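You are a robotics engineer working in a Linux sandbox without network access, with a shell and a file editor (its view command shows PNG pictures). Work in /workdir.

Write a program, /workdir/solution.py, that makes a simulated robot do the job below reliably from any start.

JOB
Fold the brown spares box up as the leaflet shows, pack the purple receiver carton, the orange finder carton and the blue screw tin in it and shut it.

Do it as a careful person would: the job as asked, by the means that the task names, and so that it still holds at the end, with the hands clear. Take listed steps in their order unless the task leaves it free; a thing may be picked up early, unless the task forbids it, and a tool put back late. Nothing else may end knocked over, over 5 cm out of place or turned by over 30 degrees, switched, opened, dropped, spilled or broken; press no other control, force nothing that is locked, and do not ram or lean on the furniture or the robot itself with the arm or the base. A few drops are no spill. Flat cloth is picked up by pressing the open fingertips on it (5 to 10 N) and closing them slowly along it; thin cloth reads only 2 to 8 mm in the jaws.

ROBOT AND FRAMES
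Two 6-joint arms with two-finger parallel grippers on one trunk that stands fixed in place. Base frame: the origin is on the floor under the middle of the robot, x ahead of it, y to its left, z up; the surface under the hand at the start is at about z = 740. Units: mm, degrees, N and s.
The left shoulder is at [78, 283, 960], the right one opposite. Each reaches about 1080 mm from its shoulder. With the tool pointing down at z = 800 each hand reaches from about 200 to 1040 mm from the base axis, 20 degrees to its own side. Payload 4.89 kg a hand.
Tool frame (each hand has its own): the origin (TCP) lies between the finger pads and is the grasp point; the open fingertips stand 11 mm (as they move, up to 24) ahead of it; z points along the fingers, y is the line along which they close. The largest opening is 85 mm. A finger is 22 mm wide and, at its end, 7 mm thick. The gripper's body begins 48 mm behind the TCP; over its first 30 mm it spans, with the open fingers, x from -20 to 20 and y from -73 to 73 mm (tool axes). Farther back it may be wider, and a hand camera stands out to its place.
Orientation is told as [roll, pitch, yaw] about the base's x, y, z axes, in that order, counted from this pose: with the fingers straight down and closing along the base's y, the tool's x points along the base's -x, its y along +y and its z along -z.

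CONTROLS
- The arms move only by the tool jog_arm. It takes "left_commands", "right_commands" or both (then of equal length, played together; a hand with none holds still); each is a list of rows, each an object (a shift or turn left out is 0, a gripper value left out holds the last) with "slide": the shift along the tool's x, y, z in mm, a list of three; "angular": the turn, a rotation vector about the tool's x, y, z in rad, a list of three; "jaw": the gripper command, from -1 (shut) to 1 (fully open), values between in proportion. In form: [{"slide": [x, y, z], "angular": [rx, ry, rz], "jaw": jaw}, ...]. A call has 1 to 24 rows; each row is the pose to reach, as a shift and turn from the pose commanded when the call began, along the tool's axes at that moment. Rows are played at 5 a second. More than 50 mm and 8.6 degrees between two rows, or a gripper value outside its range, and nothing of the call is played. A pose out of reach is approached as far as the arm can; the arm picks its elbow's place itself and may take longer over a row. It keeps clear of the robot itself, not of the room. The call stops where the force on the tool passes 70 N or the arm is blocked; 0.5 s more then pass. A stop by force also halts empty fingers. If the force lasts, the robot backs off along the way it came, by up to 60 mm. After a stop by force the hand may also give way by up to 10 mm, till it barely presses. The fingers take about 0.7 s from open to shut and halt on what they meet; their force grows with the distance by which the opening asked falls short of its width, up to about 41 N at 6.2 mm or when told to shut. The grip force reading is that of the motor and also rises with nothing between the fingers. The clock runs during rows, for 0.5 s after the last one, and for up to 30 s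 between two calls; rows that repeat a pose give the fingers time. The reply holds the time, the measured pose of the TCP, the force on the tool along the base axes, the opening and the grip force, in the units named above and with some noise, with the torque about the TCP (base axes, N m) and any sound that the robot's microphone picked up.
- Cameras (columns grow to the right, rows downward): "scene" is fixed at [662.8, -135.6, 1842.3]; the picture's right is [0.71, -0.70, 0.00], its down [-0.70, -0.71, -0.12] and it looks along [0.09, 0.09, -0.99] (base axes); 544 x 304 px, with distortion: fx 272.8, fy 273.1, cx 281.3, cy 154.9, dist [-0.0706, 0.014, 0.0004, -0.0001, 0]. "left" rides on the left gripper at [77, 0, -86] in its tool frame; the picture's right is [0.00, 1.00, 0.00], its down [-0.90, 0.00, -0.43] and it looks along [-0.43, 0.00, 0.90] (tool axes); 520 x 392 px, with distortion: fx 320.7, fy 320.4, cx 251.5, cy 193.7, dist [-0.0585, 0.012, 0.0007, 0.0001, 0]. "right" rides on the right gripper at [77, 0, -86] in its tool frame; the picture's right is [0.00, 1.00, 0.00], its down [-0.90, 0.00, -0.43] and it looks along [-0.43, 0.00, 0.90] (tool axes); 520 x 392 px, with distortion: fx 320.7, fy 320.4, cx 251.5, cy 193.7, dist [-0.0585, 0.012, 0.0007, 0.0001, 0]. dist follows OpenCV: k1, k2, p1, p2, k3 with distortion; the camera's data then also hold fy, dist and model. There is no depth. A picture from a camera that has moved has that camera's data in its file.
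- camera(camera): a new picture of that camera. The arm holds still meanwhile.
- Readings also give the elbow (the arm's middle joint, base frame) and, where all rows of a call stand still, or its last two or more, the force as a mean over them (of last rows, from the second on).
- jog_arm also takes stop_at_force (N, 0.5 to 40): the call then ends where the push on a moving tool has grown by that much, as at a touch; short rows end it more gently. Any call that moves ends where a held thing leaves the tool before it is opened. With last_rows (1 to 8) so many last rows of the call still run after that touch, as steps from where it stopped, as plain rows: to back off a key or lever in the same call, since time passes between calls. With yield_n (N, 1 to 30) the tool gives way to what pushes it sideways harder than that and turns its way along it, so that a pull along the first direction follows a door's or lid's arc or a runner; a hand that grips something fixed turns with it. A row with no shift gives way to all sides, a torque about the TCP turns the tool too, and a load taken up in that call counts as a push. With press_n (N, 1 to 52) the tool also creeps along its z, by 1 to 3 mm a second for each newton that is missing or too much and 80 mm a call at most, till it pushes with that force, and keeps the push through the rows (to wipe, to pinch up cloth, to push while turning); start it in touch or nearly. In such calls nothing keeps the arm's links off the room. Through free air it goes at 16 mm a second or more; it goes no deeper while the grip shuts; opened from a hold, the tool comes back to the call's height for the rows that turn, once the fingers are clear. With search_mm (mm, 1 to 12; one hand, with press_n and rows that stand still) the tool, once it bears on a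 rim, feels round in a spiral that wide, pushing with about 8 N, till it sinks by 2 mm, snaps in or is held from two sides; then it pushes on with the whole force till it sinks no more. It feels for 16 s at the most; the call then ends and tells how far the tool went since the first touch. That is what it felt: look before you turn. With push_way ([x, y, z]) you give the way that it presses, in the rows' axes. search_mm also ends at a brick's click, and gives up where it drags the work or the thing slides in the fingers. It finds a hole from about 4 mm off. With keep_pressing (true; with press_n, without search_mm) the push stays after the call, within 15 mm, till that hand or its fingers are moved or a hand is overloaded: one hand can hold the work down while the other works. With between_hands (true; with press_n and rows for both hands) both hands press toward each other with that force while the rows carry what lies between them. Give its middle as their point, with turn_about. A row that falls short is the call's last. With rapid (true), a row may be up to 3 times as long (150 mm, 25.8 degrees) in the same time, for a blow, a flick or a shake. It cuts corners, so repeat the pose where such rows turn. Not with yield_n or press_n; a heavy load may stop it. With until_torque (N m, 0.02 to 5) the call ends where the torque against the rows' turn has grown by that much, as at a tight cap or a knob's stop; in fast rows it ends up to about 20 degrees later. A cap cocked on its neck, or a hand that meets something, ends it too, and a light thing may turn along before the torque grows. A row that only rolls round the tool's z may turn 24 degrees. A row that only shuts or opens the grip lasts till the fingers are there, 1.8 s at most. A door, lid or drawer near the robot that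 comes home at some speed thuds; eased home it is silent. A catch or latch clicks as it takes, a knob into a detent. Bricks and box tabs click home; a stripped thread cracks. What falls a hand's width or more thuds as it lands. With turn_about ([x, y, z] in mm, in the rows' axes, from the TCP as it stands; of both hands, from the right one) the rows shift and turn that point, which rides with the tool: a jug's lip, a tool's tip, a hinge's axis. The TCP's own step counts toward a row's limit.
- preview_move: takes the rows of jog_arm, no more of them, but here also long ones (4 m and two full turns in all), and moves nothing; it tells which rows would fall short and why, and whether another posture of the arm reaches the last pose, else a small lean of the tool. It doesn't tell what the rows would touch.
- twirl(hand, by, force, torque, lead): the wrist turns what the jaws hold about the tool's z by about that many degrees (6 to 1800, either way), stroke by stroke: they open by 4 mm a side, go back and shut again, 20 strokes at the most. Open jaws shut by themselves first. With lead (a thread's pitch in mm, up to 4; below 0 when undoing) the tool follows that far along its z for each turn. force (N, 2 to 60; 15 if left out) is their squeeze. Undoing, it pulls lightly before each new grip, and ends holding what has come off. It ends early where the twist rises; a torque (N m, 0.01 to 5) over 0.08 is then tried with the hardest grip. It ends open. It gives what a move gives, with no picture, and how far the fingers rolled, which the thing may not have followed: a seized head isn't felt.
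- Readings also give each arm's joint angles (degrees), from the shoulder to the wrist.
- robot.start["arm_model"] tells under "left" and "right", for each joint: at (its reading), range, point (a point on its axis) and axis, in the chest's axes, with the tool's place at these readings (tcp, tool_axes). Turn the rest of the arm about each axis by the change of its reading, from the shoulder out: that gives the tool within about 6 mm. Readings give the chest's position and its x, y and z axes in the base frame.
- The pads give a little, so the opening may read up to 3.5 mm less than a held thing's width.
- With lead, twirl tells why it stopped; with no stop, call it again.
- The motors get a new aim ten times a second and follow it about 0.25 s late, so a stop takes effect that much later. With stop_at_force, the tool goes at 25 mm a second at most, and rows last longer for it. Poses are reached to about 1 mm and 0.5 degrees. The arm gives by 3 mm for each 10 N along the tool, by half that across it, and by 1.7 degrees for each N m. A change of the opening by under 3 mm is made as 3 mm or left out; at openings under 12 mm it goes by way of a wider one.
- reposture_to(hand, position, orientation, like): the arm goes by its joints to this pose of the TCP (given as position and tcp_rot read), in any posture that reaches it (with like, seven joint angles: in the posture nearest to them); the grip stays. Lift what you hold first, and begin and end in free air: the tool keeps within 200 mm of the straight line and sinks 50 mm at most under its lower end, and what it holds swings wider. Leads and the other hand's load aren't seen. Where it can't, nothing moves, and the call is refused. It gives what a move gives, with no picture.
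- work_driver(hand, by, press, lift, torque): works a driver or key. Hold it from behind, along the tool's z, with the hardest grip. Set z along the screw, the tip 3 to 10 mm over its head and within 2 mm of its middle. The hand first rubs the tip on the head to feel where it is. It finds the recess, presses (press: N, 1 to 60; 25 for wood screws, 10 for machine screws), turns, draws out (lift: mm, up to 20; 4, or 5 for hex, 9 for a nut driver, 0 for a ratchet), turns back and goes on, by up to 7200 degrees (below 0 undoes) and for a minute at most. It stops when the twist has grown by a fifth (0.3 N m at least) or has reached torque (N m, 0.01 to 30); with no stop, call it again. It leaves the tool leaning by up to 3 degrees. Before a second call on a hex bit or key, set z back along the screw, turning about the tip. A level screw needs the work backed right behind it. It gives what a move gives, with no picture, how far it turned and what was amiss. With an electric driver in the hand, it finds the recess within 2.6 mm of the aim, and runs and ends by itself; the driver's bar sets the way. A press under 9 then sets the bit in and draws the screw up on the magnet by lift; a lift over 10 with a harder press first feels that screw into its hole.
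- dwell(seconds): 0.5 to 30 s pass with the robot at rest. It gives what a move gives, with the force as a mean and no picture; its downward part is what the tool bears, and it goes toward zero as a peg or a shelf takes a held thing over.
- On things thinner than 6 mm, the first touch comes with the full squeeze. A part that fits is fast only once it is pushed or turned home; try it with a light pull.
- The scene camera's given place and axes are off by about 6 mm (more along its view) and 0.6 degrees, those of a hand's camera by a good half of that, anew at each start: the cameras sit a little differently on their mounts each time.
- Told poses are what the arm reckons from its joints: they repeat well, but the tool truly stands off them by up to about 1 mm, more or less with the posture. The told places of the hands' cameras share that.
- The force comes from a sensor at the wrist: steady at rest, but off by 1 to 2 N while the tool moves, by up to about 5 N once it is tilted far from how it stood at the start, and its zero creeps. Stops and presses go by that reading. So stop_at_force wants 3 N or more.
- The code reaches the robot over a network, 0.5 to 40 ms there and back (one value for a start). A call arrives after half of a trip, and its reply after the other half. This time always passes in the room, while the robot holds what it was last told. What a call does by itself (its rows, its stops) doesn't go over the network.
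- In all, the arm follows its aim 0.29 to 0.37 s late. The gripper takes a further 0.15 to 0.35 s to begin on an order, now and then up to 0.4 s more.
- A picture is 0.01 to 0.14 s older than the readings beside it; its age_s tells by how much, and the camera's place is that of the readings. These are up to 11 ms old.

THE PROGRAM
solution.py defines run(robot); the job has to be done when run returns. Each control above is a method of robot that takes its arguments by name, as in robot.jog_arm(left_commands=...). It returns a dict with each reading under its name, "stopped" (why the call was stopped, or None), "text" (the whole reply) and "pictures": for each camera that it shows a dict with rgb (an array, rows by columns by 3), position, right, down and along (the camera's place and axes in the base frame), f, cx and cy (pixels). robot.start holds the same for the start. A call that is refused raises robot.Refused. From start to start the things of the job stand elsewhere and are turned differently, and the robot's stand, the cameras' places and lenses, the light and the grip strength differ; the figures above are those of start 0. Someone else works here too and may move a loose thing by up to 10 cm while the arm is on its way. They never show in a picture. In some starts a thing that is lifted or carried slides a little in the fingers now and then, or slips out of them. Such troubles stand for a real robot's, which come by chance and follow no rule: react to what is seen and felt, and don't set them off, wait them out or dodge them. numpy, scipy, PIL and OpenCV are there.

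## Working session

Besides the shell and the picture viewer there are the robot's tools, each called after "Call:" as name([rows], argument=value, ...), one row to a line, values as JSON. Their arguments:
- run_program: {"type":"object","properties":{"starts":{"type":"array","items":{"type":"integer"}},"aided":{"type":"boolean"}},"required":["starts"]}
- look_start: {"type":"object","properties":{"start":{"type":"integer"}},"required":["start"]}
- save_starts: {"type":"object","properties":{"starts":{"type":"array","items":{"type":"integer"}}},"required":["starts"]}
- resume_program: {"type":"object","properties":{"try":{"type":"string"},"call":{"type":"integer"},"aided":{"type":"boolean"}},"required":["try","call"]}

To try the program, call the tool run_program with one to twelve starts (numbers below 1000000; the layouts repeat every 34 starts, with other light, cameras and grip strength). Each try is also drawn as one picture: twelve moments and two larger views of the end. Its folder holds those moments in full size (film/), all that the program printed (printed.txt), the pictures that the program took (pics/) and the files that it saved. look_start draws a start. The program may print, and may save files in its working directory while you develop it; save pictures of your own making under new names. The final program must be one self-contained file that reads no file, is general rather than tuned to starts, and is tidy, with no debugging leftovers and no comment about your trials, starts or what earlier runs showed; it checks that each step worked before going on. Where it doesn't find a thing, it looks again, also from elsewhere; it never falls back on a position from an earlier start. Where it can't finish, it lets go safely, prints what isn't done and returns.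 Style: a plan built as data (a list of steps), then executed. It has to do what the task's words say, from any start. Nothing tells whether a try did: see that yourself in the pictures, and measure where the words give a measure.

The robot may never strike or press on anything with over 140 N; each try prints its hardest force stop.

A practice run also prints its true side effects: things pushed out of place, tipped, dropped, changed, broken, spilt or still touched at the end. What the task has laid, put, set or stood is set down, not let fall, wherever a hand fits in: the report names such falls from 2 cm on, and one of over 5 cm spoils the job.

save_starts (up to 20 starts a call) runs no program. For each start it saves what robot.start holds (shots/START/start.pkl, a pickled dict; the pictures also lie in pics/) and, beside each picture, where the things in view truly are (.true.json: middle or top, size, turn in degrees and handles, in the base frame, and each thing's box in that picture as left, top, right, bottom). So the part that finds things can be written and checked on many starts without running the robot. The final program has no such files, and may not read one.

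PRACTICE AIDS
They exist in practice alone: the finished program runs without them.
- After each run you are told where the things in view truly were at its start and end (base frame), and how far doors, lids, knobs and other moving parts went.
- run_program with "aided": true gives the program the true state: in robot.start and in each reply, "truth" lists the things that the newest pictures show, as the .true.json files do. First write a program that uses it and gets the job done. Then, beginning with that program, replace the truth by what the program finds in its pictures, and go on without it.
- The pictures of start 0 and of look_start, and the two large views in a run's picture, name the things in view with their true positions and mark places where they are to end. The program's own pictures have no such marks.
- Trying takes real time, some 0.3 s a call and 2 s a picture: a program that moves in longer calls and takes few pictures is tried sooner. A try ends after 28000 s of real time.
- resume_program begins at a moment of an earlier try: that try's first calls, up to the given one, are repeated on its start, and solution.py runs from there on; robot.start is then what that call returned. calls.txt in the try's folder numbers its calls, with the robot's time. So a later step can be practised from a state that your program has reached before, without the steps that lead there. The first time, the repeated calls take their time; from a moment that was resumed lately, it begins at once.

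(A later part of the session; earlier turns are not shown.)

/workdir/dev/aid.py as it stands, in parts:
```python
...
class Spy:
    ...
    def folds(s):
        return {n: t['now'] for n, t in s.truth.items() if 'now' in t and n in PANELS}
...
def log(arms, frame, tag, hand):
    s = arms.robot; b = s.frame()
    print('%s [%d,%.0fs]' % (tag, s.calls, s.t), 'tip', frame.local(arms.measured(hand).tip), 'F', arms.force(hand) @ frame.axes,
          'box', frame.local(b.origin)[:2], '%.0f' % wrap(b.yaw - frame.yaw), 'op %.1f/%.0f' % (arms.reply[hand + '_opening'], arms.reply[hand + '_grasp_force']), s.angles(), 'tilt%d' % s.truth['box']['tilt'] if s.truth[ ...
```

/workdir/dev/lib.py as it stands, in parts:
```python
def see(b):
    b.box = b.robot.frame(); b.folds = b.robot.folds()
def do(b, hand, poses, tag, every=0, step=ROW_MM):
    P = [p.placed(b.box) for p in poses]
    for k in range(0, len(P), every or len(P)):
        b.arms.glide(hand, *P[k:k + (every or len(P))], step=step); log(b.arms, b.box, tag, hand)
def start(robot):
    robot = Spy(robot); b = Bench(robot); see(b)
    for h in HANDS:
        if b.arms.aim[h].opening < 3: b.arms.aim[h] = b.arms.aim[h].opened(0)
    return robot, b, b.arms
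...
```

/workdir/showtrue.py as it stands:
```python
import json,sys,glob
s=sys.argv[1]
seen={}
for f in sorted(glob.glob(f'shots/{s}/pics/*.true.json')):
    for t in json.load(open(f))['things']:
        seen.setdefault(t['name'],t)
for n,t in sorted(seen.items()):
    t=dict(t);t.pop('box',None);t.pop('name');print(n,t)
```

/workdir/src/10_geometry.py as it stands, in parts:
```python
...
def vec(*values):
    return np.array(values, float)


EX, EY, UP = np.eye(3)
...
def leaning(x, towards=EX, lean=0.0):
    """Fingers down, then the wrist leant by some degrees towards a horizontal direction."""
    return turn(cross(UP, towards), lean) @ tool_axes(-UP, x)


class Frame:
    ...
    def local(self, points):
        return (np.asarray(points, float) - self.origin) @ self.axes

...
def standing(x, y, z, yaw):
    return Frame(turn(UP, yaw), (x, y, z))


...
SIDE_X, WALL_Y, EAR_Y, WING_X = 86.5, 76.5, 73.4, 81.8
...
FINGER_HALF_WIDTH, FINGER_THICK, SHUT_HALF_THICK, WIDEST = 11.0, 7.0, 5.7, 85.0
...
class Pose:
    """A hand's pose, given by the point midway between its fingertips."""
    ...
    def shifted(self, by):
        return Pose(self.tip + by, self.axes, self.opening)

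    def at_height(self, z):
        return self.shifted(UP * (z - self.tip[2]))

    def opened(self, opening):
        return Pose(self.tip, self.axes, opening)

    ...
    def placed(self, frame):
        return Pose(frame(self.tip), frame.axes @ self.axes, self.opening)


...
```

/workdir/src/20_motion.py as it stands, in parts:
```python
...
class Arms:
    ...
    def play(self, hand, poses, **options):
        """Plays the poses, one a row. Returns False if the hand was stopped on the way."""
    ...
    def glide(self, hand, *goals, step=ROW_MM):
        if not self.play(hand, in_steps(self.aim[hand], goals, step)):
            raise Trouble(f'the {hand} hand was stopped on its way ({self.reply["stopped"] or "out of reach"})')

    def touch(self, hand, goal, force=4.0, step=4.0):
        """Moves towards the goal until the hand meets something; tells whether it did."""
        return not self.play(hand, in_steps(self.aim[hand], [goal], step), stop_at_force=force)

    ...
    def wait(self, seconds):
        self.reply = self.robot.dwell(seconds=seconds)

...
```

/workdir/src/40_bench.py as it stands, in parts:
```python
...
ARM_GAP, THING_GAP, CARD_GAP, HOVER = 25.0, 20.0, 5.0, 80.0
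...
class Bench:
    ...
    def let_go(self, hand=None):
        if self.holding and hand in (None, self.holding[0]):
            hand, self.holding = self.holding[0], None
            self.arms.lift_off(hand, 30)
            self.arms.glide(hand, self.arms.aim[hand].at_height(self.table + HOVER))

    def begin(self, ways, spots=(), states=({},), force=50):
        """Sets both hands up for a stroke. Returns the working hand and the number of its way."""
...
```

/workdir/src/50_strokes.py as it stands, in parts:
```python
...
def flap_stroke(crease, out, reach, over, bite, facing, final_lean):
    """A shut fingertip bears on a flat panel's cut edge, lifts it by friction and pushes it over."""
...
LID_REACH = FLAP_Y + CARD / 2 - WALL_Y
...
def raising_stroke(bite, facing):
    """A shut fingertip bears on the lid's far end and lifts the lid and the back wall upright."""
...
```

```bash
cd /workdir; cat src/20_motion.py src/40_bench.py
```

```text
# ---------------------------------------------------------------- moving

ROW_MM, ROW_DEGREES, ROWS_A_CALL = 45.0, 8.0, 24


def in_steps(start, goals, step=ROW_MM):
    """Poses along straight lines through the goals, no farther apart than a row may be."""
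    poses = []
    for goal in goals:
        twist = Rotation.from_matrix(start.axes.T @ goal.axes).as_rotvec()
        count = max(1, math.ceil(norm(goal.tip - start.tip) / step), math.ceil(norm(goal.tcp - start.tcp) / ROW_MM),
                    math.ceil(math.degrees(norm(twist)) / ROW_DEGREES))
        for k in np.arange(1, count + 1) / count:
            poses.append(Pose(start.tip + (goal.tip - start.tip) * k,
                              start.axes @ Rotation.from_rotvec(twist * k).as_matrix(),
                              start.opening + (goal.opening - start.opening) * k))
        start = goal
    return poses


class Arms:
    """Plays poses on the robot and keeps the latest readings."""

    def __init__(self, robot):
        self.robot, self.reply = robot, robot.start
        model, chest = robot.start['arm_model'], vec(*robot.start['chest position'])
        self.shoulder = {hand: chest + model[hand]['point'][0] for hand in HANDS}
        self.aim = {hand: self.measured(hand) for hand in HANDS}
        self.laden = {hand: False for hand in HANDS}

    def measured(self, hand):
        axes = Rotation.from_euler('xyz', self.reply[hand + '_tcp_rot'], degrees=True).as_matrix() @ FINGERS_DOWN
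        opening = min(WIDEST, max(0.0, self.reply[hand + '_opening']))
        return Pose(self.reply[hand + '_position'] + axes[:, 2] * tip_ahead(opening), axes, opening)

    def force(self, hand):
        return vec(*self.reply.get(hand + '_mean force', self.reply.get(hand + '_wrist_force')))

    def posture(self, hand, pose=None):
        return Posture(self.shoulder[hand], pose or self.aim[hand])

    def play(self, hand, poses, **options):
        """Plays the poses, one a row. Returns False if the hand was stopped on the way."""
        for first in range(0, len(poses), ROWS_A_CALL):
            start, rows = self.aim[hand], []
            for pose in poses[first:first + ROWS_A_CALL]:
                row = {'slide': (start.axes.T @ (pose.tcp - start.tcp)).tolist(),
                       'angular': Rotation.from_matrix(start.axes.T @ pose.axes).as_rotvec().tolist()}
                if not self.laden[hand]:
                    row['jaw'] = min(1.0, 2 * pose.opening / WIDEST - 1)
                rows.append(row)
            self.reply = self.robot.jog_arm(**{hand + '_commands': rows}, **options)
            self.aim[hand] = pose
            if self.reply['stopped'] or 'out of reach' in self.reply['text']:
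                self.resume_from_readings(hand)
                return False
        return True

    def resume_from_readings(self, hand):
        now, opening = self.measured(hand), self.aim[hand].opening
        self.aim[hand] = Pose(now.tcp + now.axes[:, 2] * tip_ahead(opening), now.axes, opening)

    def glide(self, hand, *goals, step=ROW_MM):
        if not self.play(hand, in_steps(self.aim[hand], goals, step)):
            raise Trouble(f'the {hand} hand was stopped on its way ({self.reply["stopped"] or "out of reach"})')

    def touch(self, hand, goal, force=4.0, step=4.0):
        """Moves towards the goal until the hand meets something; tells whether it did."""
        return not self.play(hand, in_steps(self.aim[hand], [goal], step), stop_at_force=force)

    def press(self, hand, force, goals=(), step=ROW_MM, keep=False):
        """Presses straight down, standing still or sliding through the goals."""
        here = self.aim[hand]
        poses = in_steps(here, goals, step) if goals else [here] * 8
        options = {'keep_pressing': True} if keep else {}
        return self.play(hand, poses, press_n=force, push_way=(here.axes.T @ -UP).tolist(), **options)

    def lift_off(self, hand, by):
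        """Ends a press by rising, and takes up the hand's pose anew."""
        self.play(hand, in_steps(self.aim[hand], [self.aim[hand].shifted(UP * by)], 15))
        self.resume_from_readings(hand)

    def wait(self, seconds):
        self.reply = self.robot.dwell(seconds=seconds)

    def swing(self, hand, start, goal):
        """Poses along a straight line that keep the last joint between its start and its goal."""
        spins = [self.posture(hand, pose).spin for pose in (start, goal)]
        tilt = math.degrees(norm(goal.axes[:, 2] - start.axes[:, 2]))
        count = max(1, math.ceil(norm(goal.tip - start.tip) / (ROW_MM - 3)),
                    math.ceil(math.hypot(spins[1] - spins[0], tilt) / (ROW_DEGREES - 1)))
        poses, x = [], start.axes[:, 0]
        for k in np.arange(1, count + 1) / count:
            z = unit(start.axes[:, 2] * (1 - k) + goal.axes[:, 2] * k)
            pose = Pose(start.tip * (1 - k) + goal.tip * k, tool_axes(z, x), start.opening * (1 - k) + goal.opening * k)
            pose.axes = turn(-z, spins[0] * (1 - k) + spins[1] * k - self.posture(hand, pose).spin) @ pose.axes
            poses.append(pose)
            x = pose.axes[:, 0]
        return poses


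# ---------------------------------------------------------------- sharing the bench between two arms

ARM_GAP, THING_GAP, CARD_GAP, HOVER = 25.0, 20.0, 5.0, 80.0


def thinned(poses, count=7):
    return [poses[k] for k in sorted({round(k) for k in np.linspace(0, len(poses) - 1, count)})]


def gap_between(posture, tree, first=0):
    """The gap between an arm's balls, from the given one on, and a set of points."""
    return float((tree.query(posture.centres[first:])[0] - posture.radii[first:]).min())


class Bench:
    """What is known of the table, and the ways of the arms over it."""

    def __init__(self, robot):
        self.robot, self.arms = robot, Arms(robot)
        self.table = 740.0
        self.box, self.folds = None, {}
        self.things = {}
        self.holding = None

    def obstacles(self, but=None):
        return cKDTree(np.vstack([[vec(0, 0, -1e4)]] + [p for name, p in self.things.items() if name != but]))

    def card(self, *states):
        return cKDTree(self.box(np.vstack([box_points({**self.folds, **state}) for state in states or [{}]])))

    def route(self, hand, goal):
        """A clear way from where the hand is to the goal, or None."""
        arms, start = self.arms, self.arms.aim[hand]
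        other, things, card = arms.posture(OTHER[hand]), self.obstacles(), self.card()

        def gaps(pose):
            posture = arms.posture(hand, pose)
            return vec(posture.reserve, posture.gap_to(other.centres, other.radii), gap_between(posture, things),
                       gap_between(posture, card), (posture.centres[:, 2] - posture.radii).min() - self.table)

        wanted = np.minimum(vec(6, ARM_GAP, THING_GAP, 12, 12), np.minimum(gaps(start), gaps(goal)) - 3)
        ways = [[]]
        for height in self.table + vec(110, 170, 240, 320, 400):
            above = [pose.at_height(max(height, pose.tip[2])) for pose in (start, goal)]
            back = [pose.shifted(-pose.axes[:, 2] * max(0, height - pose.tip[2])) for pose in (start, goal)]
            ways += [above, back, [above[0], back[1]], [back[0], above[1]]]
            ways += [[ends[0], rest.at_height(height), ends[1]]
                     for rest in self.rests(hand)[:2] for ends in (above, back)]
        for way in ways:
            poses = [start]
            for pose in way + [goal]:
                leg = arms.swing(hand, poses[-1], pose)
                if any((gaps(step) < wanted).any() for step in leg):
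                    break
                poses += leg
            else:
                return poses[1:]
        return None

    def rests(self, hand):
        s = HANDS[hand]
        return [Pose(vec(x, s * y, self.table + z), leaning(level(180 - s * 30)), self.arms.aim[hand].opening)
                for x, y, z in ((520, 300, 200), (420, 200, 200), (450, 480, 200), (330, 330, 330), (450, 420, 380))]

    def park(self, hand, clear_of=()):
        """Takes a hand back to its own side, well away from the given postures of the other arm."""
        self.let_go(hand)
        things = self.obstacles()
        for rest in self.rests(hand):
            posture = self.arms.posture(hand, rest)
            if gap_between(posture, things) > 2 * THING_GAP and all(
                    posture.gap_to(other.centres, other.radii) > 3 * ARM_GAP for other in clear_of):
                way = self.route(hand, rest)
                if way:
                    return self.arms.glide(hand, *way)
        raise Trouble(f'the {hand} arm finds no place out of the way')

    def travel(self, hand, goal, then=()):
        """Brings a hand to the goal. An idle arm first makes room for that, and for the poses that follow."""
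        other = OTHER[hand]
        postures = [self.arms.posture(hand, pose) for pose in (goal, *then)]
        idle = self.arms.posture(other)
        busy = self.holding and self.holding[0] == other
        crowded = not busy and min(p.gap_to(idle.centres, idle.radii) for p in postures) < ARM_GAP
        way = None if crowded else self.route(hand, goal)
        if not way and not busy:
            self.park(other, postures)
            way = self.route(hand, goal)
        if not way:
            raise Trouble(f'the {hand} hand finds no clear way')
        self.arms.glide(hand, *way)

    def room_for(self, hand, poses, things):
        """The arm's postures along these poses, or None if one is out of reach or too near a thing."""
        postures = [self.arms.posture(hand, pose) for pose in poses]
        steady = all(abs(a.spin - b.spin) < 120 for a, b in zip(postures, postures[1:]))
        if steady and all(p.possible and gap_between(p, things) > THING_GAP for p in postures):
            return postures
        return None

    def holds(self, hand, spots, states, things):
        """(pose, posture) for each way in which this hand can press on one of the spots."""
        card, found = self.card(*states), []
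        for spot, direction, lean, facing in itertools.product(spots, range(0, 360, 30), (15, 30, 42), (-1, 1)):
            towards = level(direction)
            tip = vec(*spot, CARD + FINGER_HALF_WIDTH * sind(lean))
            pose = Pose(tip, leaning(facing * towards, towards, lean)).placed(self.box)
            posture = self.arms.posture(hand, pose)
            if posture.possible and gap_between(posture, things) > THING_GAP and \
                    gap_between(posture, card, 12) > CARD_GAP and \
                    (posture.centres[12:, 2] - posture.radii[12:]).min() > self.table + 15:
                found.append((pose, posture))
        return found

    def cast(self, ways, spots=(), states=({},)):
        """Picks the hand and the way for a stroke, and where the other hand holds the box meanwhile."""
        things, options = self.obstacles(), []
        for hand in HANDS:
            holds = None
            for rank, way in enumerate(ways):
                postures = self.room_for(hand, [pose.placed(self.box) for pose in thinned(way)], things)
                if not postures:
                    continue
                merit = min(min(p.reserve for p in postures), 60) / 3 - 2 * rank
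                if not spots:
                    options.append((merit, hand, rank, None))
                    continue
                if holds is None:
                    holds = self.holds(OTHER[hand], spots, states, things)
                    if self.holding and self.holding[0] == OTHER[hand] and self.holding[2] in spots:
                        holds.append((self.holding[1], self.arms.posture(OTHER[hand], self.holding[1])))
                centres, radii = np.vstack([p.centres for p in postures]), np.hstack([p.radii for p in postures])
                for pose, posture in holds:
                    gap = posture.gap_to(centres, radii)
                    if gap > ARM_GAP:
                        kept = 25 * bool(self.holding and pose is self.holding[1])
                        comfort = min(gap, 70) / 2 + min(posture.reserve, 60) / 6 + 30 * -pose.axes[2, 2]
                        options.append((merit + comfort + kept, hand, rank, pose))
        if not options:
            raise Trouble('the arms cannot get at the box')
        _, hand, rank, hold = max(options, key=lambda option: option[0])
        return hand, rank, hold

    def hold(self, hand, pose, force):
        """Presses the box to the table and keeps it there."""
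        if self.holding and self.holding[1] is pose:
            return
        self.let_go()
        self.travel(hand, pose.at_height(self.table + HOVER), [pose])
        self.arms.glide(hand, pose.shifted(UP * 5))
        if not self.arms.touch(hand, pose.shifted(UP * -8)):
            raise Trouble('the holding hand does not meet the box')
        self.arms.press(hand, force, keep=True)
        self.holding = hand, pose, tuple(np.round(self.box.local(pose.tip)[:2]))

    def let_go(self, hand=None):
        if self.holding and hand in (None, self.holding[0]):
            hand, self.holding = self.holding[0], None
            self.arms.lift_off(hand, 30)
            self.arms.glide(hand, self.arms.aim[hand].at_height(self.table + HOVER))

    def begin(self, ways, spots=(), states=({},), force=50):
        """Sets both hands up for a stroke. Returns the working hand and the number of its way."""
        hand, rank, hold = self.cast(ways, spots, states)
        if hold:
            self.hold(OTHER[hand], hold, force)
        else:
            self.let_go()
        way = [pose.placed(self.box) for pose in thinned(ways[rank])]
        self.travel(hand, way[0], way[1:])
        return hand, rank
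```

```bash
cd /workdir; cat src/50_strokes.py dev/aid.py dev/lib.py dev/e3.py dev/e4.py dev/mk.sh
```

```text
# ---------------------------------------------------------------- folding strokes, in the box frame

def flap_stroke(crease, out, reach, over, bite, facing, final_lean):
    """A shut fingertip bears on a flat panel's cut edge, lifts it by friction and pushes it over."""

    def corner(across, z, lean=0):
        offset = FINGER_HALF_WIDTH * (out * cosd(lean) - UP * sind(lean))
        return Pose(vec(*crease, z) + out * across + offset, leaning(facing * out, out, lean))

    poses = [corner(reach + 7, HOVER), corner(reach + 7, 0.6), corner(reach - 1, 0.6)]
    for a in range(5, 51, 5):
        r = reach - bite
        poses.append(corner(r * cosd(a) + 1.5 * sind(a), 1.0 + r * sind(a) - 1.5 * cosd(a) + 0.12 * a))
    height = reach * sind(50)
    poses += [corner(reach * cosd(a) - 2, height) for a in (65, 78)]
    poses += [corner(height * cosd(a) + 1.5 * sind(a), 1.5 + height * sind(a) - 1.5 * cosd(a), lean)
              for a, lean in zip(np.linspace(95, over, 7), np.minimum(np.arange(7) * 5, final_lean))]
    return poses


def ear_stroke(s, end, side_angle, over, x):
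    """A shut fingertip sweeps round an ear's crease and takes the ear along."""
    axes = leaning(x)
    crease = vec(s * (SIDE_X + 20 / math.tan(math.radians(side_angle))), end * EAR_Y, 14)
    poses = []
    for a in np.linspace(-40, over, 13):
        along, behind = vec(-s * sind(a), end * cosd(a), 0), vec(s * cosd(a), end * sind(a), 0)
        stand_off = 1.5 + FINGER_HALF_WIDTH * abs(behind @ axes[:, 0]) + SHUT_HALF_THICK * abs(behind @ axes[:, 1])
        poses.append(Pose(crease + 37 * along + stand_off * behind, axes))
    return [poses[0].at_height(HOVER)] + poses


def front_stroke(bite, facing):
    """A shut fingertip lifts the front wall by the inner wall's edge, stands it up and creases its top."""
    axes, reach = leaning(facing * -EY), -INNER_END - WALL_Y

    def corner(y, z):
        return Pose(vec(0, y - WALL_Y - FINGER_HALF_WIDTH, z), axes)

    poses = [corner(-reach - 7, HOVER), corner(-reach - 7, 0)]
    for a in np.arange(0, 91, 3):
        sink = max(0, a - 45) * 0.6
        poses.append(corner(-(reach - bite) * cosd(a) - 1.5 * sind(a), 1.0 + reach * sind(a) - 1.5 * cosd(a) - sink))
    poses += [corner(24 * sind(a), 49.5 + 24 * cosd(a)) for a in range(15, 91, 15)]
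    return poses + [corner(24, 48)]


def rolling_stroke(wall_angle, facing):
    """One pad stands the front wall up and backs it, while the other rolls the inner wall down over the ears."""

    def outer_pad(y, z, lean, opening):
        across = vec(0, cosd(lean), sind(lean))
        return Pose(vec(0, y, z) + across * opening / 2, leaning(facing * EX, -EY, lean), opening)

    def on_wall(angle, off):
        return -WALL_Y - 40 * cosd(angle) - off * sind(angle), 1.5 + 40 * sind(angle) - off * cosd(angle)

    first = outer_pad(*on_wall(wall_angle, 11), 45, 80)
    poses = [first.shifted(-first.axes[:, 2] * 60), first]
    poses += [outer_pad(*on_wall(a, 1.5), 48, w) for a, w in zip(np.linspace(wall_angle, 92, 6), np.linspace(80, 72, 6))]
    face = -WALL_Y - 0.5
    poses += [outer_pad(face, z, 48, w) for z, w in ((44, 62), (44, 54), (44, 54), (36, 55), (27, 56), (18, 56))]
    for b, lean in ((0, 42), (10, 38), (20, 33), (30, 27), (40, 21), (50, 15), (60, 10), (70, 5), (80, 1)):
        y, z = -WALL_Y + 7 + 31 * cosd(b) + 1.5 * sind(b), 49.5 - 31 * sind(b) + 1.5 * cosd(b)
        poses.append(outer_pad(face, z - (y - face) * sind(lean) / cosd(lean), lean, (y - face) / cosd(lean)))
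    return poses


LID_REACH = FLAP_Y + CARD / 2 - WALL_Y


def lid_corner(y, z, facing):
    return Pose(vec(0, WALL_Y + y + FINGER_HALF_WIDTH, z), leaning(facing * EY))


def raising_stroke(bite, facing):
    """A shut fingertip bears on the lid's far end and lifts the lid and the back wall upright."""
    poses = [lid_corner(LID_REACH + 7, z, facing) for z in (HOVER, 0.6)] + [lid_corner(LID_REACH - 1, 0.6, facing)]
    for a in np.arange(2, 99, 3):
        sink = max(0, a - 40) * 0.4
        poses.append(lid_corner((LID_REACH - bite) * cosd(a) + 1.5 * sind(a),
                                1.0 + LID_REACH * sind(a) - 1.5 * cosd(a) - sink, facing))
    return poses


def shutting_stroke(start_angle, facing):
    """A shut fingertip pushes the lid up from behind, over and down."""
    poses = [lid_corner(LID_REACH * cosd(a) + 1.5, LID_REACH * sind(a) - 20, facing)
             for a in np.linspace(start_angle - 7, 90, 10)]
    poses += [lid_corner(-124 * sind(a) + 1.5 * cosd(a), 49.5 + 124 * cosd(a) + 1.5 * sind(a), facing)
              for a in range(5, 91, 5)]
    return [poses[0].shifted(UP * 50)] + poses


# ---- development only
np.set_printoptions(precision=1, suppress=True, linewidth=200)
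SHORT = {'front wall': 'front', 'wall top': 'top', 'inner wall': 'inner', 'back wall': 'back', 'lid flap': 'flap',
         'right lid wing': 'right wing', 'left lid wing': 'left wing', '': 'box'}
class Spy:
    def __init__(s, robot):
        s._r = robot; s.truth = {}; s.t = 0; s.start = robot.start; s.note(robot.start); s.calls = 0; s.only = ()
    def note(s, r):
        s.t = r.get('time', s.t)
        for t in r.get('truth', []):
            n = t['name'].replace('brown spares box', '').strip()
            s.truth[SHORT.get(n, n)] = dict(t, time=s.t)
        odd = [l for l in r.get('text', '').split('\n') if l and not l.startswith(('time', 'left_', 'right_', 'chest', 'left joints', 'right joints'))]
        if [l for l in odd if 'as much as was asked' not in l] and 'time' in r and r is not s.start: print('   !', [l[:130] for l in odd if 'pics/' not in l and 'as much as was asked' not in l][:3])
    def __getattr__(s, name):
        f = getattr(s._r, name)
        if not callable(f) or isinstance(f, type): return f
        def call(**kw):
            r = f(**kw); s.calls += 1; s.note(r); return r
        return call
    def frame(s):
        b = s.truth['box']; return standing(b['centre'][0], b['centre'][1], 740, b['yaw'])
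    def folds(s):
        return {n: t['now'] for n, t in s.truth.items() if 'now' in t and n in PANELS}
    def angles(s):
        return ' '.join((''.join(w[0] for w in n.split()) if ' ' in n else n) + '=%.0f' % a for n, a in sorted(s.folds().items()) if abs(a) > 0.6 and (not s.only or any(k in n for k in s.only)))
def log(arms, frame, tag, hand):
    s = arms.robot; b = s.frame()
    print('%s [%d,%.0fs]' % (tag, s.calls, s.t), 'tip', frame.local(arms.measured(hand).tip), 'F', arms.force(hand) @ frame.axes,
          'box', frame.local(b.origin)[:2], '%.0f' % wrap(b.yaw - frame.yaw), 'op %.1f/%.0f' % (arms.reply[hand + '_opening'], arms.reply[hand + '_grasp_force']), s.angles(), 'tilt%d' % s.truth['box']['tilt'] if s.truth['box']['tilt'] else '')
def see(b):
    b.box = b.robot.frame(); b.folds = b.robot.folds()
def do(b, hand, poses, tag, every=0, step=ROW_MM):
    P = [p.placed(b.box) for p in poses]
    for k in range(0, len(P), every or len(P)):
        b.arms.glide(hand, *P[k:k + (every or len(P))], step=step); log(b.arms, b.box, tag, hand)
def start(robot):
    robot = Spy(robot); b = Bench(robot); see(b)
    for h in HANDS:
        if b.arms.aim[h].opening < 3: b.arms.aim[h] = b.arms.aim[h].opened(0)
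    return robot, b, b.arms
def table(b, hand, p):
    b.arms.glide(hand, p.placed(b.box).shifted(UP * 5)); print('table', b.arms.touch(hand, p.placed(b.box).shifted(UP * -3))); b.arms.glide(hand, p.placed(b.box))
def side(b, s, over, wait):
    name = NAMED_SIDE[s] + ' side'
    ways = [flap_stroke((s * SIDE_X, 0), s * EX, SIDE_H, over, 9, f, l) for l in (0, 12) for f in (1, -1)]
    hand, k = b.begin(ways, [(-s * x, y) for x in (25, 50) for y in (0, -40, 40)], [{name: 90}, {name: 140}]); see(b)
    w = ways[k]; table(b, hand, w[1])
    do(b, hand, w[2:3], 'bite', step=5); do(b, hand, w[3:-2], 'lift'); do(b, hand, w[-2:], 'push', every=1)
    b.arms.wait(wait); log(b.arms, b.box, 'wait', hand)
    do(b, hand, w[-2:14:-2] + [w[15].shifted(s * EX * 20), w[15].shifted(s * EX * 20).at_height(HOVER)], 'back'); see(b)
def ear(b, s, e, over):
    name = NAMED_SIDE[s] + (' front ear' if e < 0 else ' back ear')
    ways = [ear_stroke(s, e, b.folds[NAMED_SIDE[s] + ' side'], over, x) for x in (EX, -EX, EY, -EY)]
    hand, k = b.begin(ways, [(-s * x, y) for x in (25, 50) for y in (0, -40, 40)], [{name: 90}, {name: 160}]); see(b)
    w = ways[k]
    do(b, hand, w[1:], name)
    do(b, hand, w[-2:6:-1] + [w[7].at_height(HOVER)], 'back'); see(b)
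def wing(b, name, over, wait):
    if name == 'flap': crease, out, reach, spots = (0, FLAP_Y), EY, FLAP_END - FLAP_Y, [(x, y) for x in (0, -25, 25) for y in (150, 180)]
    else:
        s = 1 if name.startswith('right') else -1
        crease, out, reach, spots = (s * WING_X, 205), s * EX, 40, [(-s * x, y) for x in (20, 45) for y in (205, 170, 235)]
    ways = [flap_stroke(crease, out, reach, over, 9, f, l) for l in (0, 8) for f in (1, -1)]
    hand, k = b.begin(ways, spots, [{name: 90}, {name: 140}, {name: 170}]); see(b)
    w = ways[k]; table(b, hand, w[1])
    do(b, hand, w[2:3], 'bite', step=5); do(b, hand, w[3:-1], 'lift'); do(b, hand, w[-1:], 'push', every=1)
    b.arms.wait(wait); log(b.arms, b.box, 'wait', hand)
    do(b, hand, w[-2:14:-2] + [w[15].shifted(out * 10), w[15].shifted(out * 10).at_height(HOVER)], 'back'); see(b)
def run(robot):
    robot, b, a = start(robot)
    ways = [front_stroke(3.0, f) for f in (1, -1)]
    hand, k = b.begin(ways, [(0, 45), (0, 30)]); see(b)
    w = ways[k]; table(b, hand, w[1])
    do(b, hand, w[2:3], 'bite', step=5); do(b, hand, w[3:33], 'lift'); do(b, hand, w[33:], 'bend', every=2)
    a.wait(10); log(b.arms, b.box, 'wait', hand)
    do(b, hand, [w[-1].shifted(vec(0, -5, 20)), w[-1].shifted(vec(0, -35, 50)), w[-1].shifted(vec(0, -60, 70))], 'back', step=10); see(b)
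    ways = [rolling_stroke(b.folds['front'], f) for f in (1, -1)]
    hand, k = b.begin(ways, [(0, 45), (0, 30)]); see(b)
    w = ways[k]
    do(b, hand, w[1:8], 'up')
    for j in range(8, len(w), 3):
        do(b, hand, w[j:j + 3], 'roll')
    e = Pose(vec(0, -73, 18), leaning(w[-1].axes[:, 0]), 0)
    do(b, hand, [e] * 5, 'pinch'); print(a.reply[hand + '_opening'], a.reply[hand + '_grasp_force'])
    do(b, hand, [e.opened(30)] * 5, 'open')
    do(b, hand, [e.opened(30).at_height(140)], 'off')
    robot.camera(camera=hand)
    b.let_go(); log(a, b.box, 'end', hand)
def run(robot):
    robot, b, a = start(robot); robot.only = ('wing', 'flap', 'lid', 'back'); robot.camera(camera='scene'); see(b)
    wing(b, 'right wing', 165, 6)
    ways = [raising_stroke(2.5, f) for f in (1, -1)]
    hand, k = b.begin(ways, [(0, 0), (0, -20)], [{}, {'back': 90, 'lid': 10}]); see(b)
    w = ways[k]; table(b, hand, w[1])
    do(b, hand, w[2:3], 'bite', step=5); do(b, hand, w[3:], 'lift', every=7)
    a.wait(10); log(a, b.box, 'wait', hand)
    do(b, hand, [w[j] for j in range(-2, -20, -3)] + [w[-19].shifted(vec(0, 25, 0)), w[-19].shifted(vec(0, 25, 60))], 'back'); see(b)
    b.let_go(); robot.camera(camera='scene'); see(b)
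    stop = Pose(vec(0, -WALL_Y - 2.5 - 11 * cosd(30), 30), leaning(-EY, -EY, 30), 85).placed(b.box)
    A = OTHER[hand]; print(a.posture(A, stop).spin)
    b.travel(A, stop.shifted(b.box.axes @ vec(0, -12, 50))); a.glide(A, stop.shifted(b.box.axes @ vec(0, -12, 0)), stop); log(a, b.box, 'stop', A)
    w = shutting_stroke(b.folds['back'], 1 - 2 * k)
    b.holding = A, stop, None
    b.travel(hand, w[0].placed(b.box))
    do(b, hand, w[1:11], 'up', every=5); do(b, hand, w[11:23], 'over', every=4); robot.camera(camera=A)
    do(b, hand, w[23:], 'down', every=2); robot.camera(camera=A)
    for f in (10, 25):
        a.press(hand, f); log(a, b.box, 'press', hand)
    a.lift_off(hand, 15); log(a, b.box, 'off', hand)
    a.lift_off(hand, 80); log(a, b.box, 'off', hand); robot.camera(camera=A)
    a.wait(10); log(a, b.box, 'wait', hand)
#!/bin/bash
# usage: dev/mk.sh experiment.py
cd /workdir; cat src/*.py dev/aid.py "$@" > solution.py; python -m py_compile solution.py && wc -l solution.py
```

View /workdir/start0/pics/000_scene.png

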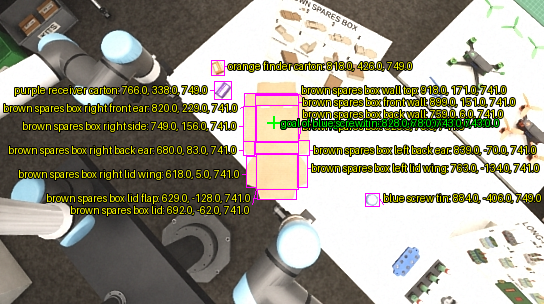

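```bash
cd /workdir; head -c 3500 runs/030_start19/printed.txt; ls runs/030_start19 runs/030_start19/pics runs/030_start19/film; python showtrue.py 19 | cut -c1-260; cat dev/vis.py dev/mont.py; ls pics
```

```text
table False
bite [11,398s] tip [133.2 204.8   1.9] F [ 0.5 -0.  -0.2] box [0. 0.] 0 op 0.0/18 flap=103 lbe=84 lw=101 rbe=85 rw=1 
lift [12,402s] tip [ 67.  204.5  16.1] F [-0.1 -0.2  0. ] box [-1.  1.] 1 op 0.0/17 flap=103 lbe=84 lw=101 rbe=85 rw=1 
push [13,403s] tip [ 64.7 204.8  10.7] F [0.2 0.2 0.5] box [-1.  1.] 1 op 0.0/18 flap=103 lbe=84 lw=101 rbe=85 rw=1 
wait [14,410s] tip [ 64.8 204.5  10.7] F [ 0.1 -0.   0.4] box [-1.  1.] 1 op 0.0/17 flap=103 lbe=84 lw=101 rbe=85 rw=1 
back [15,412s] tip [102.9 204.9  80.9] F [-0.1  0.2 -0.2] box [-1.  1.] 1 op 0.0/18 flap=103 lbe=84 lw=101 rbe=85 rw=1 
table True
bite [27,433s] tip [ -0.1 279.7   0.3] F [-0.1  0.4 -0.2] box [0. 0.] 0 op 0.0/18 flap=103 lbe=84 lw=101 rbe=85 rw=1 
lift [28,435s] tip [  0.  267.1  66. ] F [ 0.3  0.3 -0.3] box [-1.  0.] 0 op 0.0/18 flap=103 lbe=84 lw=101 rbe=85 rw=1 
lift [29,437s] tip [  0.1 232.3 125.6] F [-0.2  0.1 -0.3] box [-1.  0.] 0 op 0.0/18 flap=103 lbe=84 lw=101 rbe=85 rw=1 
lift [30,439s] tip [  0.1 178.2 161.3] F [ 0.1  0.5 -0.3] box [-1.  0.] 0 op 0.0/17 flap=103 lbe=84 lw=101 rbe=85 rw=1 
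lift [31,441s] tip [  0.  112.1 174.2] F [ 0.3 -0.   0. ] box [-1.  0.] 0 op 0.0/17 flap=103 lbe=84 lw=101 rbe=85 rw=1 
lift [32,443s] tip [ -0.1  62.  167.8] F [0.3 0.4 0.2] box [-1.  0.] 0 op 0.0/17 flap=103 lbe=84 lw=101 rbe=85 rw=1 
wait [33,453s] tip [ -0.   62.  167.9] F [0.3 0.4 0.2] box [-1.  0.] 0 op 0.0/18 flap=103 lbe=84 lw=101 rbe=85 rw=1 
back [34,456s] tip [  0.9 250.4 191.8] F [ 0.1  0.4 -0.4] box [-1.  0.] 0 op 0.0/18 flap=103 lbe=84 lw=101 rbe=85 rw=1 
-84.41265956595717
stop [39,461s] tip [  0.1 -89.1  30.8] F [ 0.6 -0.7 -0.7] box [0. 0.] 0 op 85.1/0 flap=103 lbe=84 lw=101 rbe=85 rw=1 
   ! ['stops so far: 1, the hardest at 70 N', 'stopped in row 2 (right hand): the force on the tool passed its limit at 70 N (the readings are from after the stop); the commande']
Traceback (most recent call last):
  File "solution.py", line 725, in run
    do(b, hand, w[1:11], 'up', every=5); do(b, hand, w[11:23], 'over', every=4); robot.camera(camera=A)
    ~~^^^^^^^^^^^^^^^^^^^^^^^^^^^^^^^^^
  File "solution.py", line 675, in do
    b.arms.glide(hand, *P[k:k + (every or len(P))], step=step); log(b.arms, b.box, tag, hand)
    ~~~~~~~~~~~~^^^^^^^^^^^^^^^^^^^^^^^^^^^^^^^^^^^^^^^^^^^^^^
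  File "solution.py", line 336, in glide
    raise Trouble(f'the {hand} hand was stopped on its way ({self.reply["stopped"] or "out of reach"})')
<run_path>.Trouble: the right hand was stopped on its way (stopped in row 2 (right hand): the force on the tool passed its limit at 70 N (the readings are from after the stop); the commanded pose is now the measured one)
runs/030_start19:
calls.txt
film
film.png
pics
printed.txt
solution.py

runs/030_start19/film:
00_252s.png
01_267s.png
02_281s.png
03_320s.png
04_338s.png
05_357s.png
06_376s.png
07_379s.png
08_402s.png
09_453s.png
10_458s.png
11_464s.png

runs/030_start19/pics:
205_scene.json
205_scene.png
244_scene.json
244_scene.png
blue screw tin {'centre': [878.0, -311.0, 749.0], 'size': [48.0, 48.0, 18.0], 'yaw': 46.0, 'tilt': 0, 'foot_top_z': [740.0, 758.0]}
brown spares box {'centre': [778.0, 56.0, 741.0], 'size': [173.0, 153.0, 3.0], 'yaw': 178.0, 'tilt': 0, 'foot_top_z': [740.0, 743.0]}
brown spares box back wall {'centre': [775.0, -45.0, 741.0], 'moves': 'turns', 'axis': [-1.0, 0.03, 0.0], 'pivot': [776.0, -21.0, 741.0], 'now': -0.0, 'shut_open': [90.0, 0.0]}
brown spares box inner wall {'centre': [783.0, 211.0, 741.0], 'handles': [[784.0, 227.0, 741.0]], 'moves': 'turns', 'axis': [1.0, -0.03, 0.0], 'pivot': [782.0, 187.0, 741.0], 'now': 0.0, 'shut_open': [90.0, 0.0]}
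brown spares box inside {'top': [778.0, 54.0, 743.0], 'size': [146.0, 116.0], 'yaw': 178.0}
brown spares box left lid wing {'centre': [872.0, -147.0, 741.0], 'handles': [[885.0, -158.0, 741.0]], 'moves': 'turns', 'axis': [-0.03, -1.0, 0.0], 'pivot': [854.0, -143.0, 741.0], 'now': 0.0, 'shut_open': [90.0, 0.0]}
brown spares box lid {'centre': [772.0, -140.0, 741.0], 'moves': 'turns', 'axis': [-1.0, 0.03, 0.0], 'pivot': [774.0, -69.0, 741.0], 'now': 0.0, 'shut_open': [90.0, 0.0]}
brown spares box lid flap {'centre': [769.0, -231.0, 741.0], 'handles': [[769.0, -244.0, 741.0]], 'moves': 'turns', 'axis': [-1.0, 0.03, 0.0], 'pivot': [770.0, -212.0, 741.0], 'now': 0.0, 'shut_open': [90.0, 0.0]}
brown spares box right back ear {'centre': [665.0, -41.0, 741.0], 'handles': [[668.0, -61.0, 741.0]], 'moves': 'turns', 'axis': [-1.0, 0.03, 0.0], 'pivot': [665.0, -14.0, 741.0], 'now': 0.0, 'shut_open': [90.0, 0.0]}
brown spares box right front ear {'centre': [671.0, 162.0, 741.0], 'handles': [[676.0, 184.0, 741.0]], 'moves': 'turns', 'axis': [1.0, -0.03, 0.0], 'pivot': [669.0, 133.0, 741.0], 'now': -0.0, 'shut_open': [90.0, 0.0]}
brown spares box right lid wing {'centre': [672.0, -140.0, 741.0], 'handles': [[657.0, -151.0, 741.0]], 'moves': 'turns', 'axis': [0.03, 1.0, 0.0], 'pivot': [690.0, -138.0, 741.0], 'now': 0.0, 'shut_open': [90.0, 0.0]}
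brown spares box right side {'centre': [668.0, 59.0, 741.0], 'moves': 'turns', 'axis': [0.03, 1.0, 0.0], 'pivot': [692.0, 59.0, 741.0], 'now': 0.0, 'shut_open': [90.0, 0.0]}
orange finder carton {'centre': [685.0, 304.0, 749.0], 'size': [50.0, 36.0, 19.0], 'yaw': 140.0, 'tilt': 0, 'foot_top_z': [740.0, 759.0]}
purple receiver carton {'centre': [867.0, 408.0, 749.0], 'size': [62.0, 42.0, 18.0], 'yaw': 27.0, 'tilt': 0, 'foot_top_z': [740.0, 758.0]}
import json, numpy as np, cv2
def load(png):
    c=json.load(open(png[:-4]+'.json')); c={k:(np.array(v) if isinstance(v,list) else v) for k,v in c.items()}
    c['rgb']=cv2.imread(png)[:,:,::-1].copy(); return c
def project(c,P):
    d=np.asarray(P,float)-c['position']; z=d@c['along']; x=d@c['right']/z; y=d@c['down']/z
    k1,k2,p1,p2,k3=c['dist']; r=x*x+y*y; g=1+r*(k1+r*(k2+r*k3))
    return np.stack([c['f']*(x*g+2*p1*x*y+p2*(r+2*x*x))+c['cx'], c['fy']*(y*g+p1*(r+2*y*y)+2*p2*x*y)+c['cy']],-1)
def ortho(c,o,ex,ey,xs,ys):
    X,Y=np.meshgrid(xs,ys); P=np.array(o)+X[...,None]*np.array(ex)+Y[...,None]*np.array(ey)
    uv=project(c,P).astype(np.float32)
    return cv2.remap(c['rgb'],uv[...,0],uv[...,1],cv2.INTER_CUBIC)
import sys
from PIL import Image, ImageDraw
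import os
out=sys.argv[1]; cols=int(sys.argv[2]); sc=float(sys.argv[3]); fs=sys.argv[4:]
ims=[Image.open(f).convert('RGB') for f in fs]
ims=[i.resize((int(i.width*sc),int(i.height*sc)),Image.LANCZOS) for i in ims]
w=max(i.width for i in ims);h=max(i.height for i in ims)
W=Image.new('RGB',(w*cols,h*((len(ims)+cols-1)//cols)))
for k,(i,f) in enumerate(zip(ims,fs)):
    ImageDraw.Draw(i).text((3,3),os.path.basename(f),fill=(255,0,255)); W.paste(i,((k%cols)*w,(k//cols)*h))
W.save(out)
```

```bash
cd /workdir; python dev/mont.py /tmp/m1.png 4 0.85 $(for s in 0 1 2 3 4 5 6 7 8 9 10 11 12 13 14 15; do echo shots/$s/pics/000_scene.png; done)
```

```text
(no output)
```

View /tmp/m1.png

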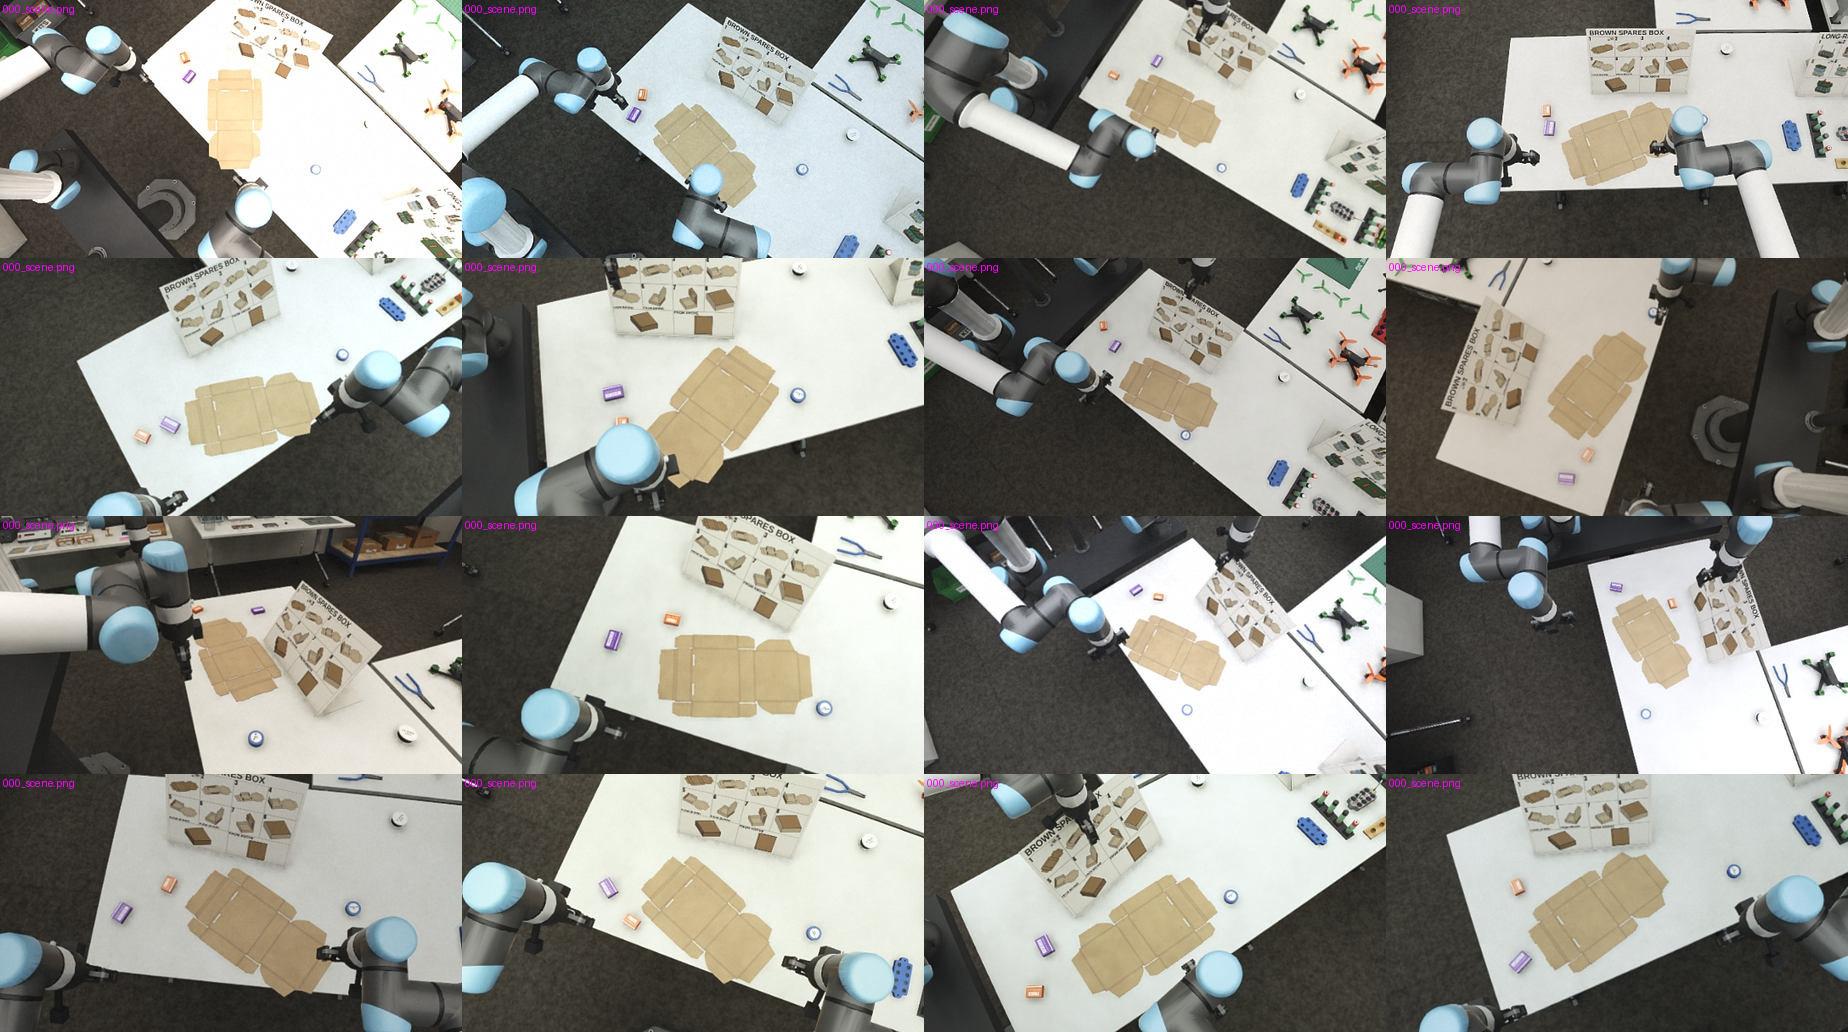

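```bash
cd /workdir; cat > dev/e5.py <<'EOF'
def carry(b, s, to):
    ways = [[Pose(vec(s * SIDE_X, 0, z), leaning(f * EY), 36) for z in (HOVER, 22)] for f in (1, -1)]
    hand, k = b.begin(ways); see(b); w = ways[k]; a = b.arms
    do(b, hand, [w[1]], 'down'); do(b, hand, [w[1].opened(0)] * 4, 'pinch')
    g = w[1].opened(0).placed(to)
    a.glide(hand, g, step=10); log(a, to, 'moved', hand)
    a.play(hand, [g.opened(30)] * 4); a.glide(hand, g.opened(30).at_height(740 + HOVER)); log(a, to, 'off', hand); see(b)
def find(b, hand, p, out):
    a = b.arms; P = p.placed(b.box); o = b.box.axes @ out
    a.glide(hand, P.shifted(UP * 5)); t = a.touch(hand, P.shifted(UP * -3), 3); log(a, b.box, 'table %s' % t, hand)
    a.glide(hand, P); log(a, b.box, 'start', hand)
    t = a.touch(hand, P.shifted(-o * 14), 3, 2); log(a, b.box, 'edge %s' % t, hand)
    return b.box.local(a.aim[hand].tip) @ out - FINGER_HALF_WIDTH
def run(robot):
    robot, b, a = start(robot); robot.only = ('wing', 'flap', 'lid', 'back'); robot.camera(camera='scene'); see(b)
    carry(b, 1, standing(765, 38, 740, 178))
    name = 'right wing'
    ways = [flap_stroke((WING_X, 205), EX, 40, 165, 8, f, l) for l in (0, 8) for f in (1, -1)]
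    hand, k = b.begin(ways, [(-x, y) for x in (20, 45) for y in (205, 170, 235)], [{name: 90}, {name: 140}, {name: 170}]); see(b)
    w = ways[k]; e = find(b, hand, w[1], EX); print('edge', e)
    do(b, hand, w[3:7], 'lift', every=2); do(b, hand, w[7:], 'push'); a.wait(6)
    do(b, hand, w[-2:14:-2] + [w[15].shifted(EX * 10), w[15].shifted(EX * 10).at_height(HOVER)], 'back'); see(b)
    assert b.folds[name] > 70
    ways = [raising_stroke(5, f) for f in (1, -1)]
    hand, k = b.begin(ways, [(x, y) for x in (0, -30, 30) for y in (0, -20)], [{}, {'back': 90, 'lid': 10}]); see(b)
    w = ways[k]; e = find(b, hand, w[1], EY); print('edge', e)
    w = raising_stroke(WALL_Y + LID_REACH - e + 2.5, 1 - 2 * k)
    do(b, hand, w[3:7], 'lift', every=2)
    do(b, hand, w[7:], 'lift', every=7)
    a.wait(10); log(a, b.box, 'wait', hand)
    do(b, hand, [w[j] for j in range(-2, -20, -3)] + [w[-19].shifted(vec(0, 25, 0)), w[-19].shifted(vec(0, 25, 60))], 'back'); see(b)
    b.let_go(); robot.camera(camera='scene'); see(b)
EOF
dev/mk.sh dev/lib.py dev/e5.py
```

```text
740 solution.py
```

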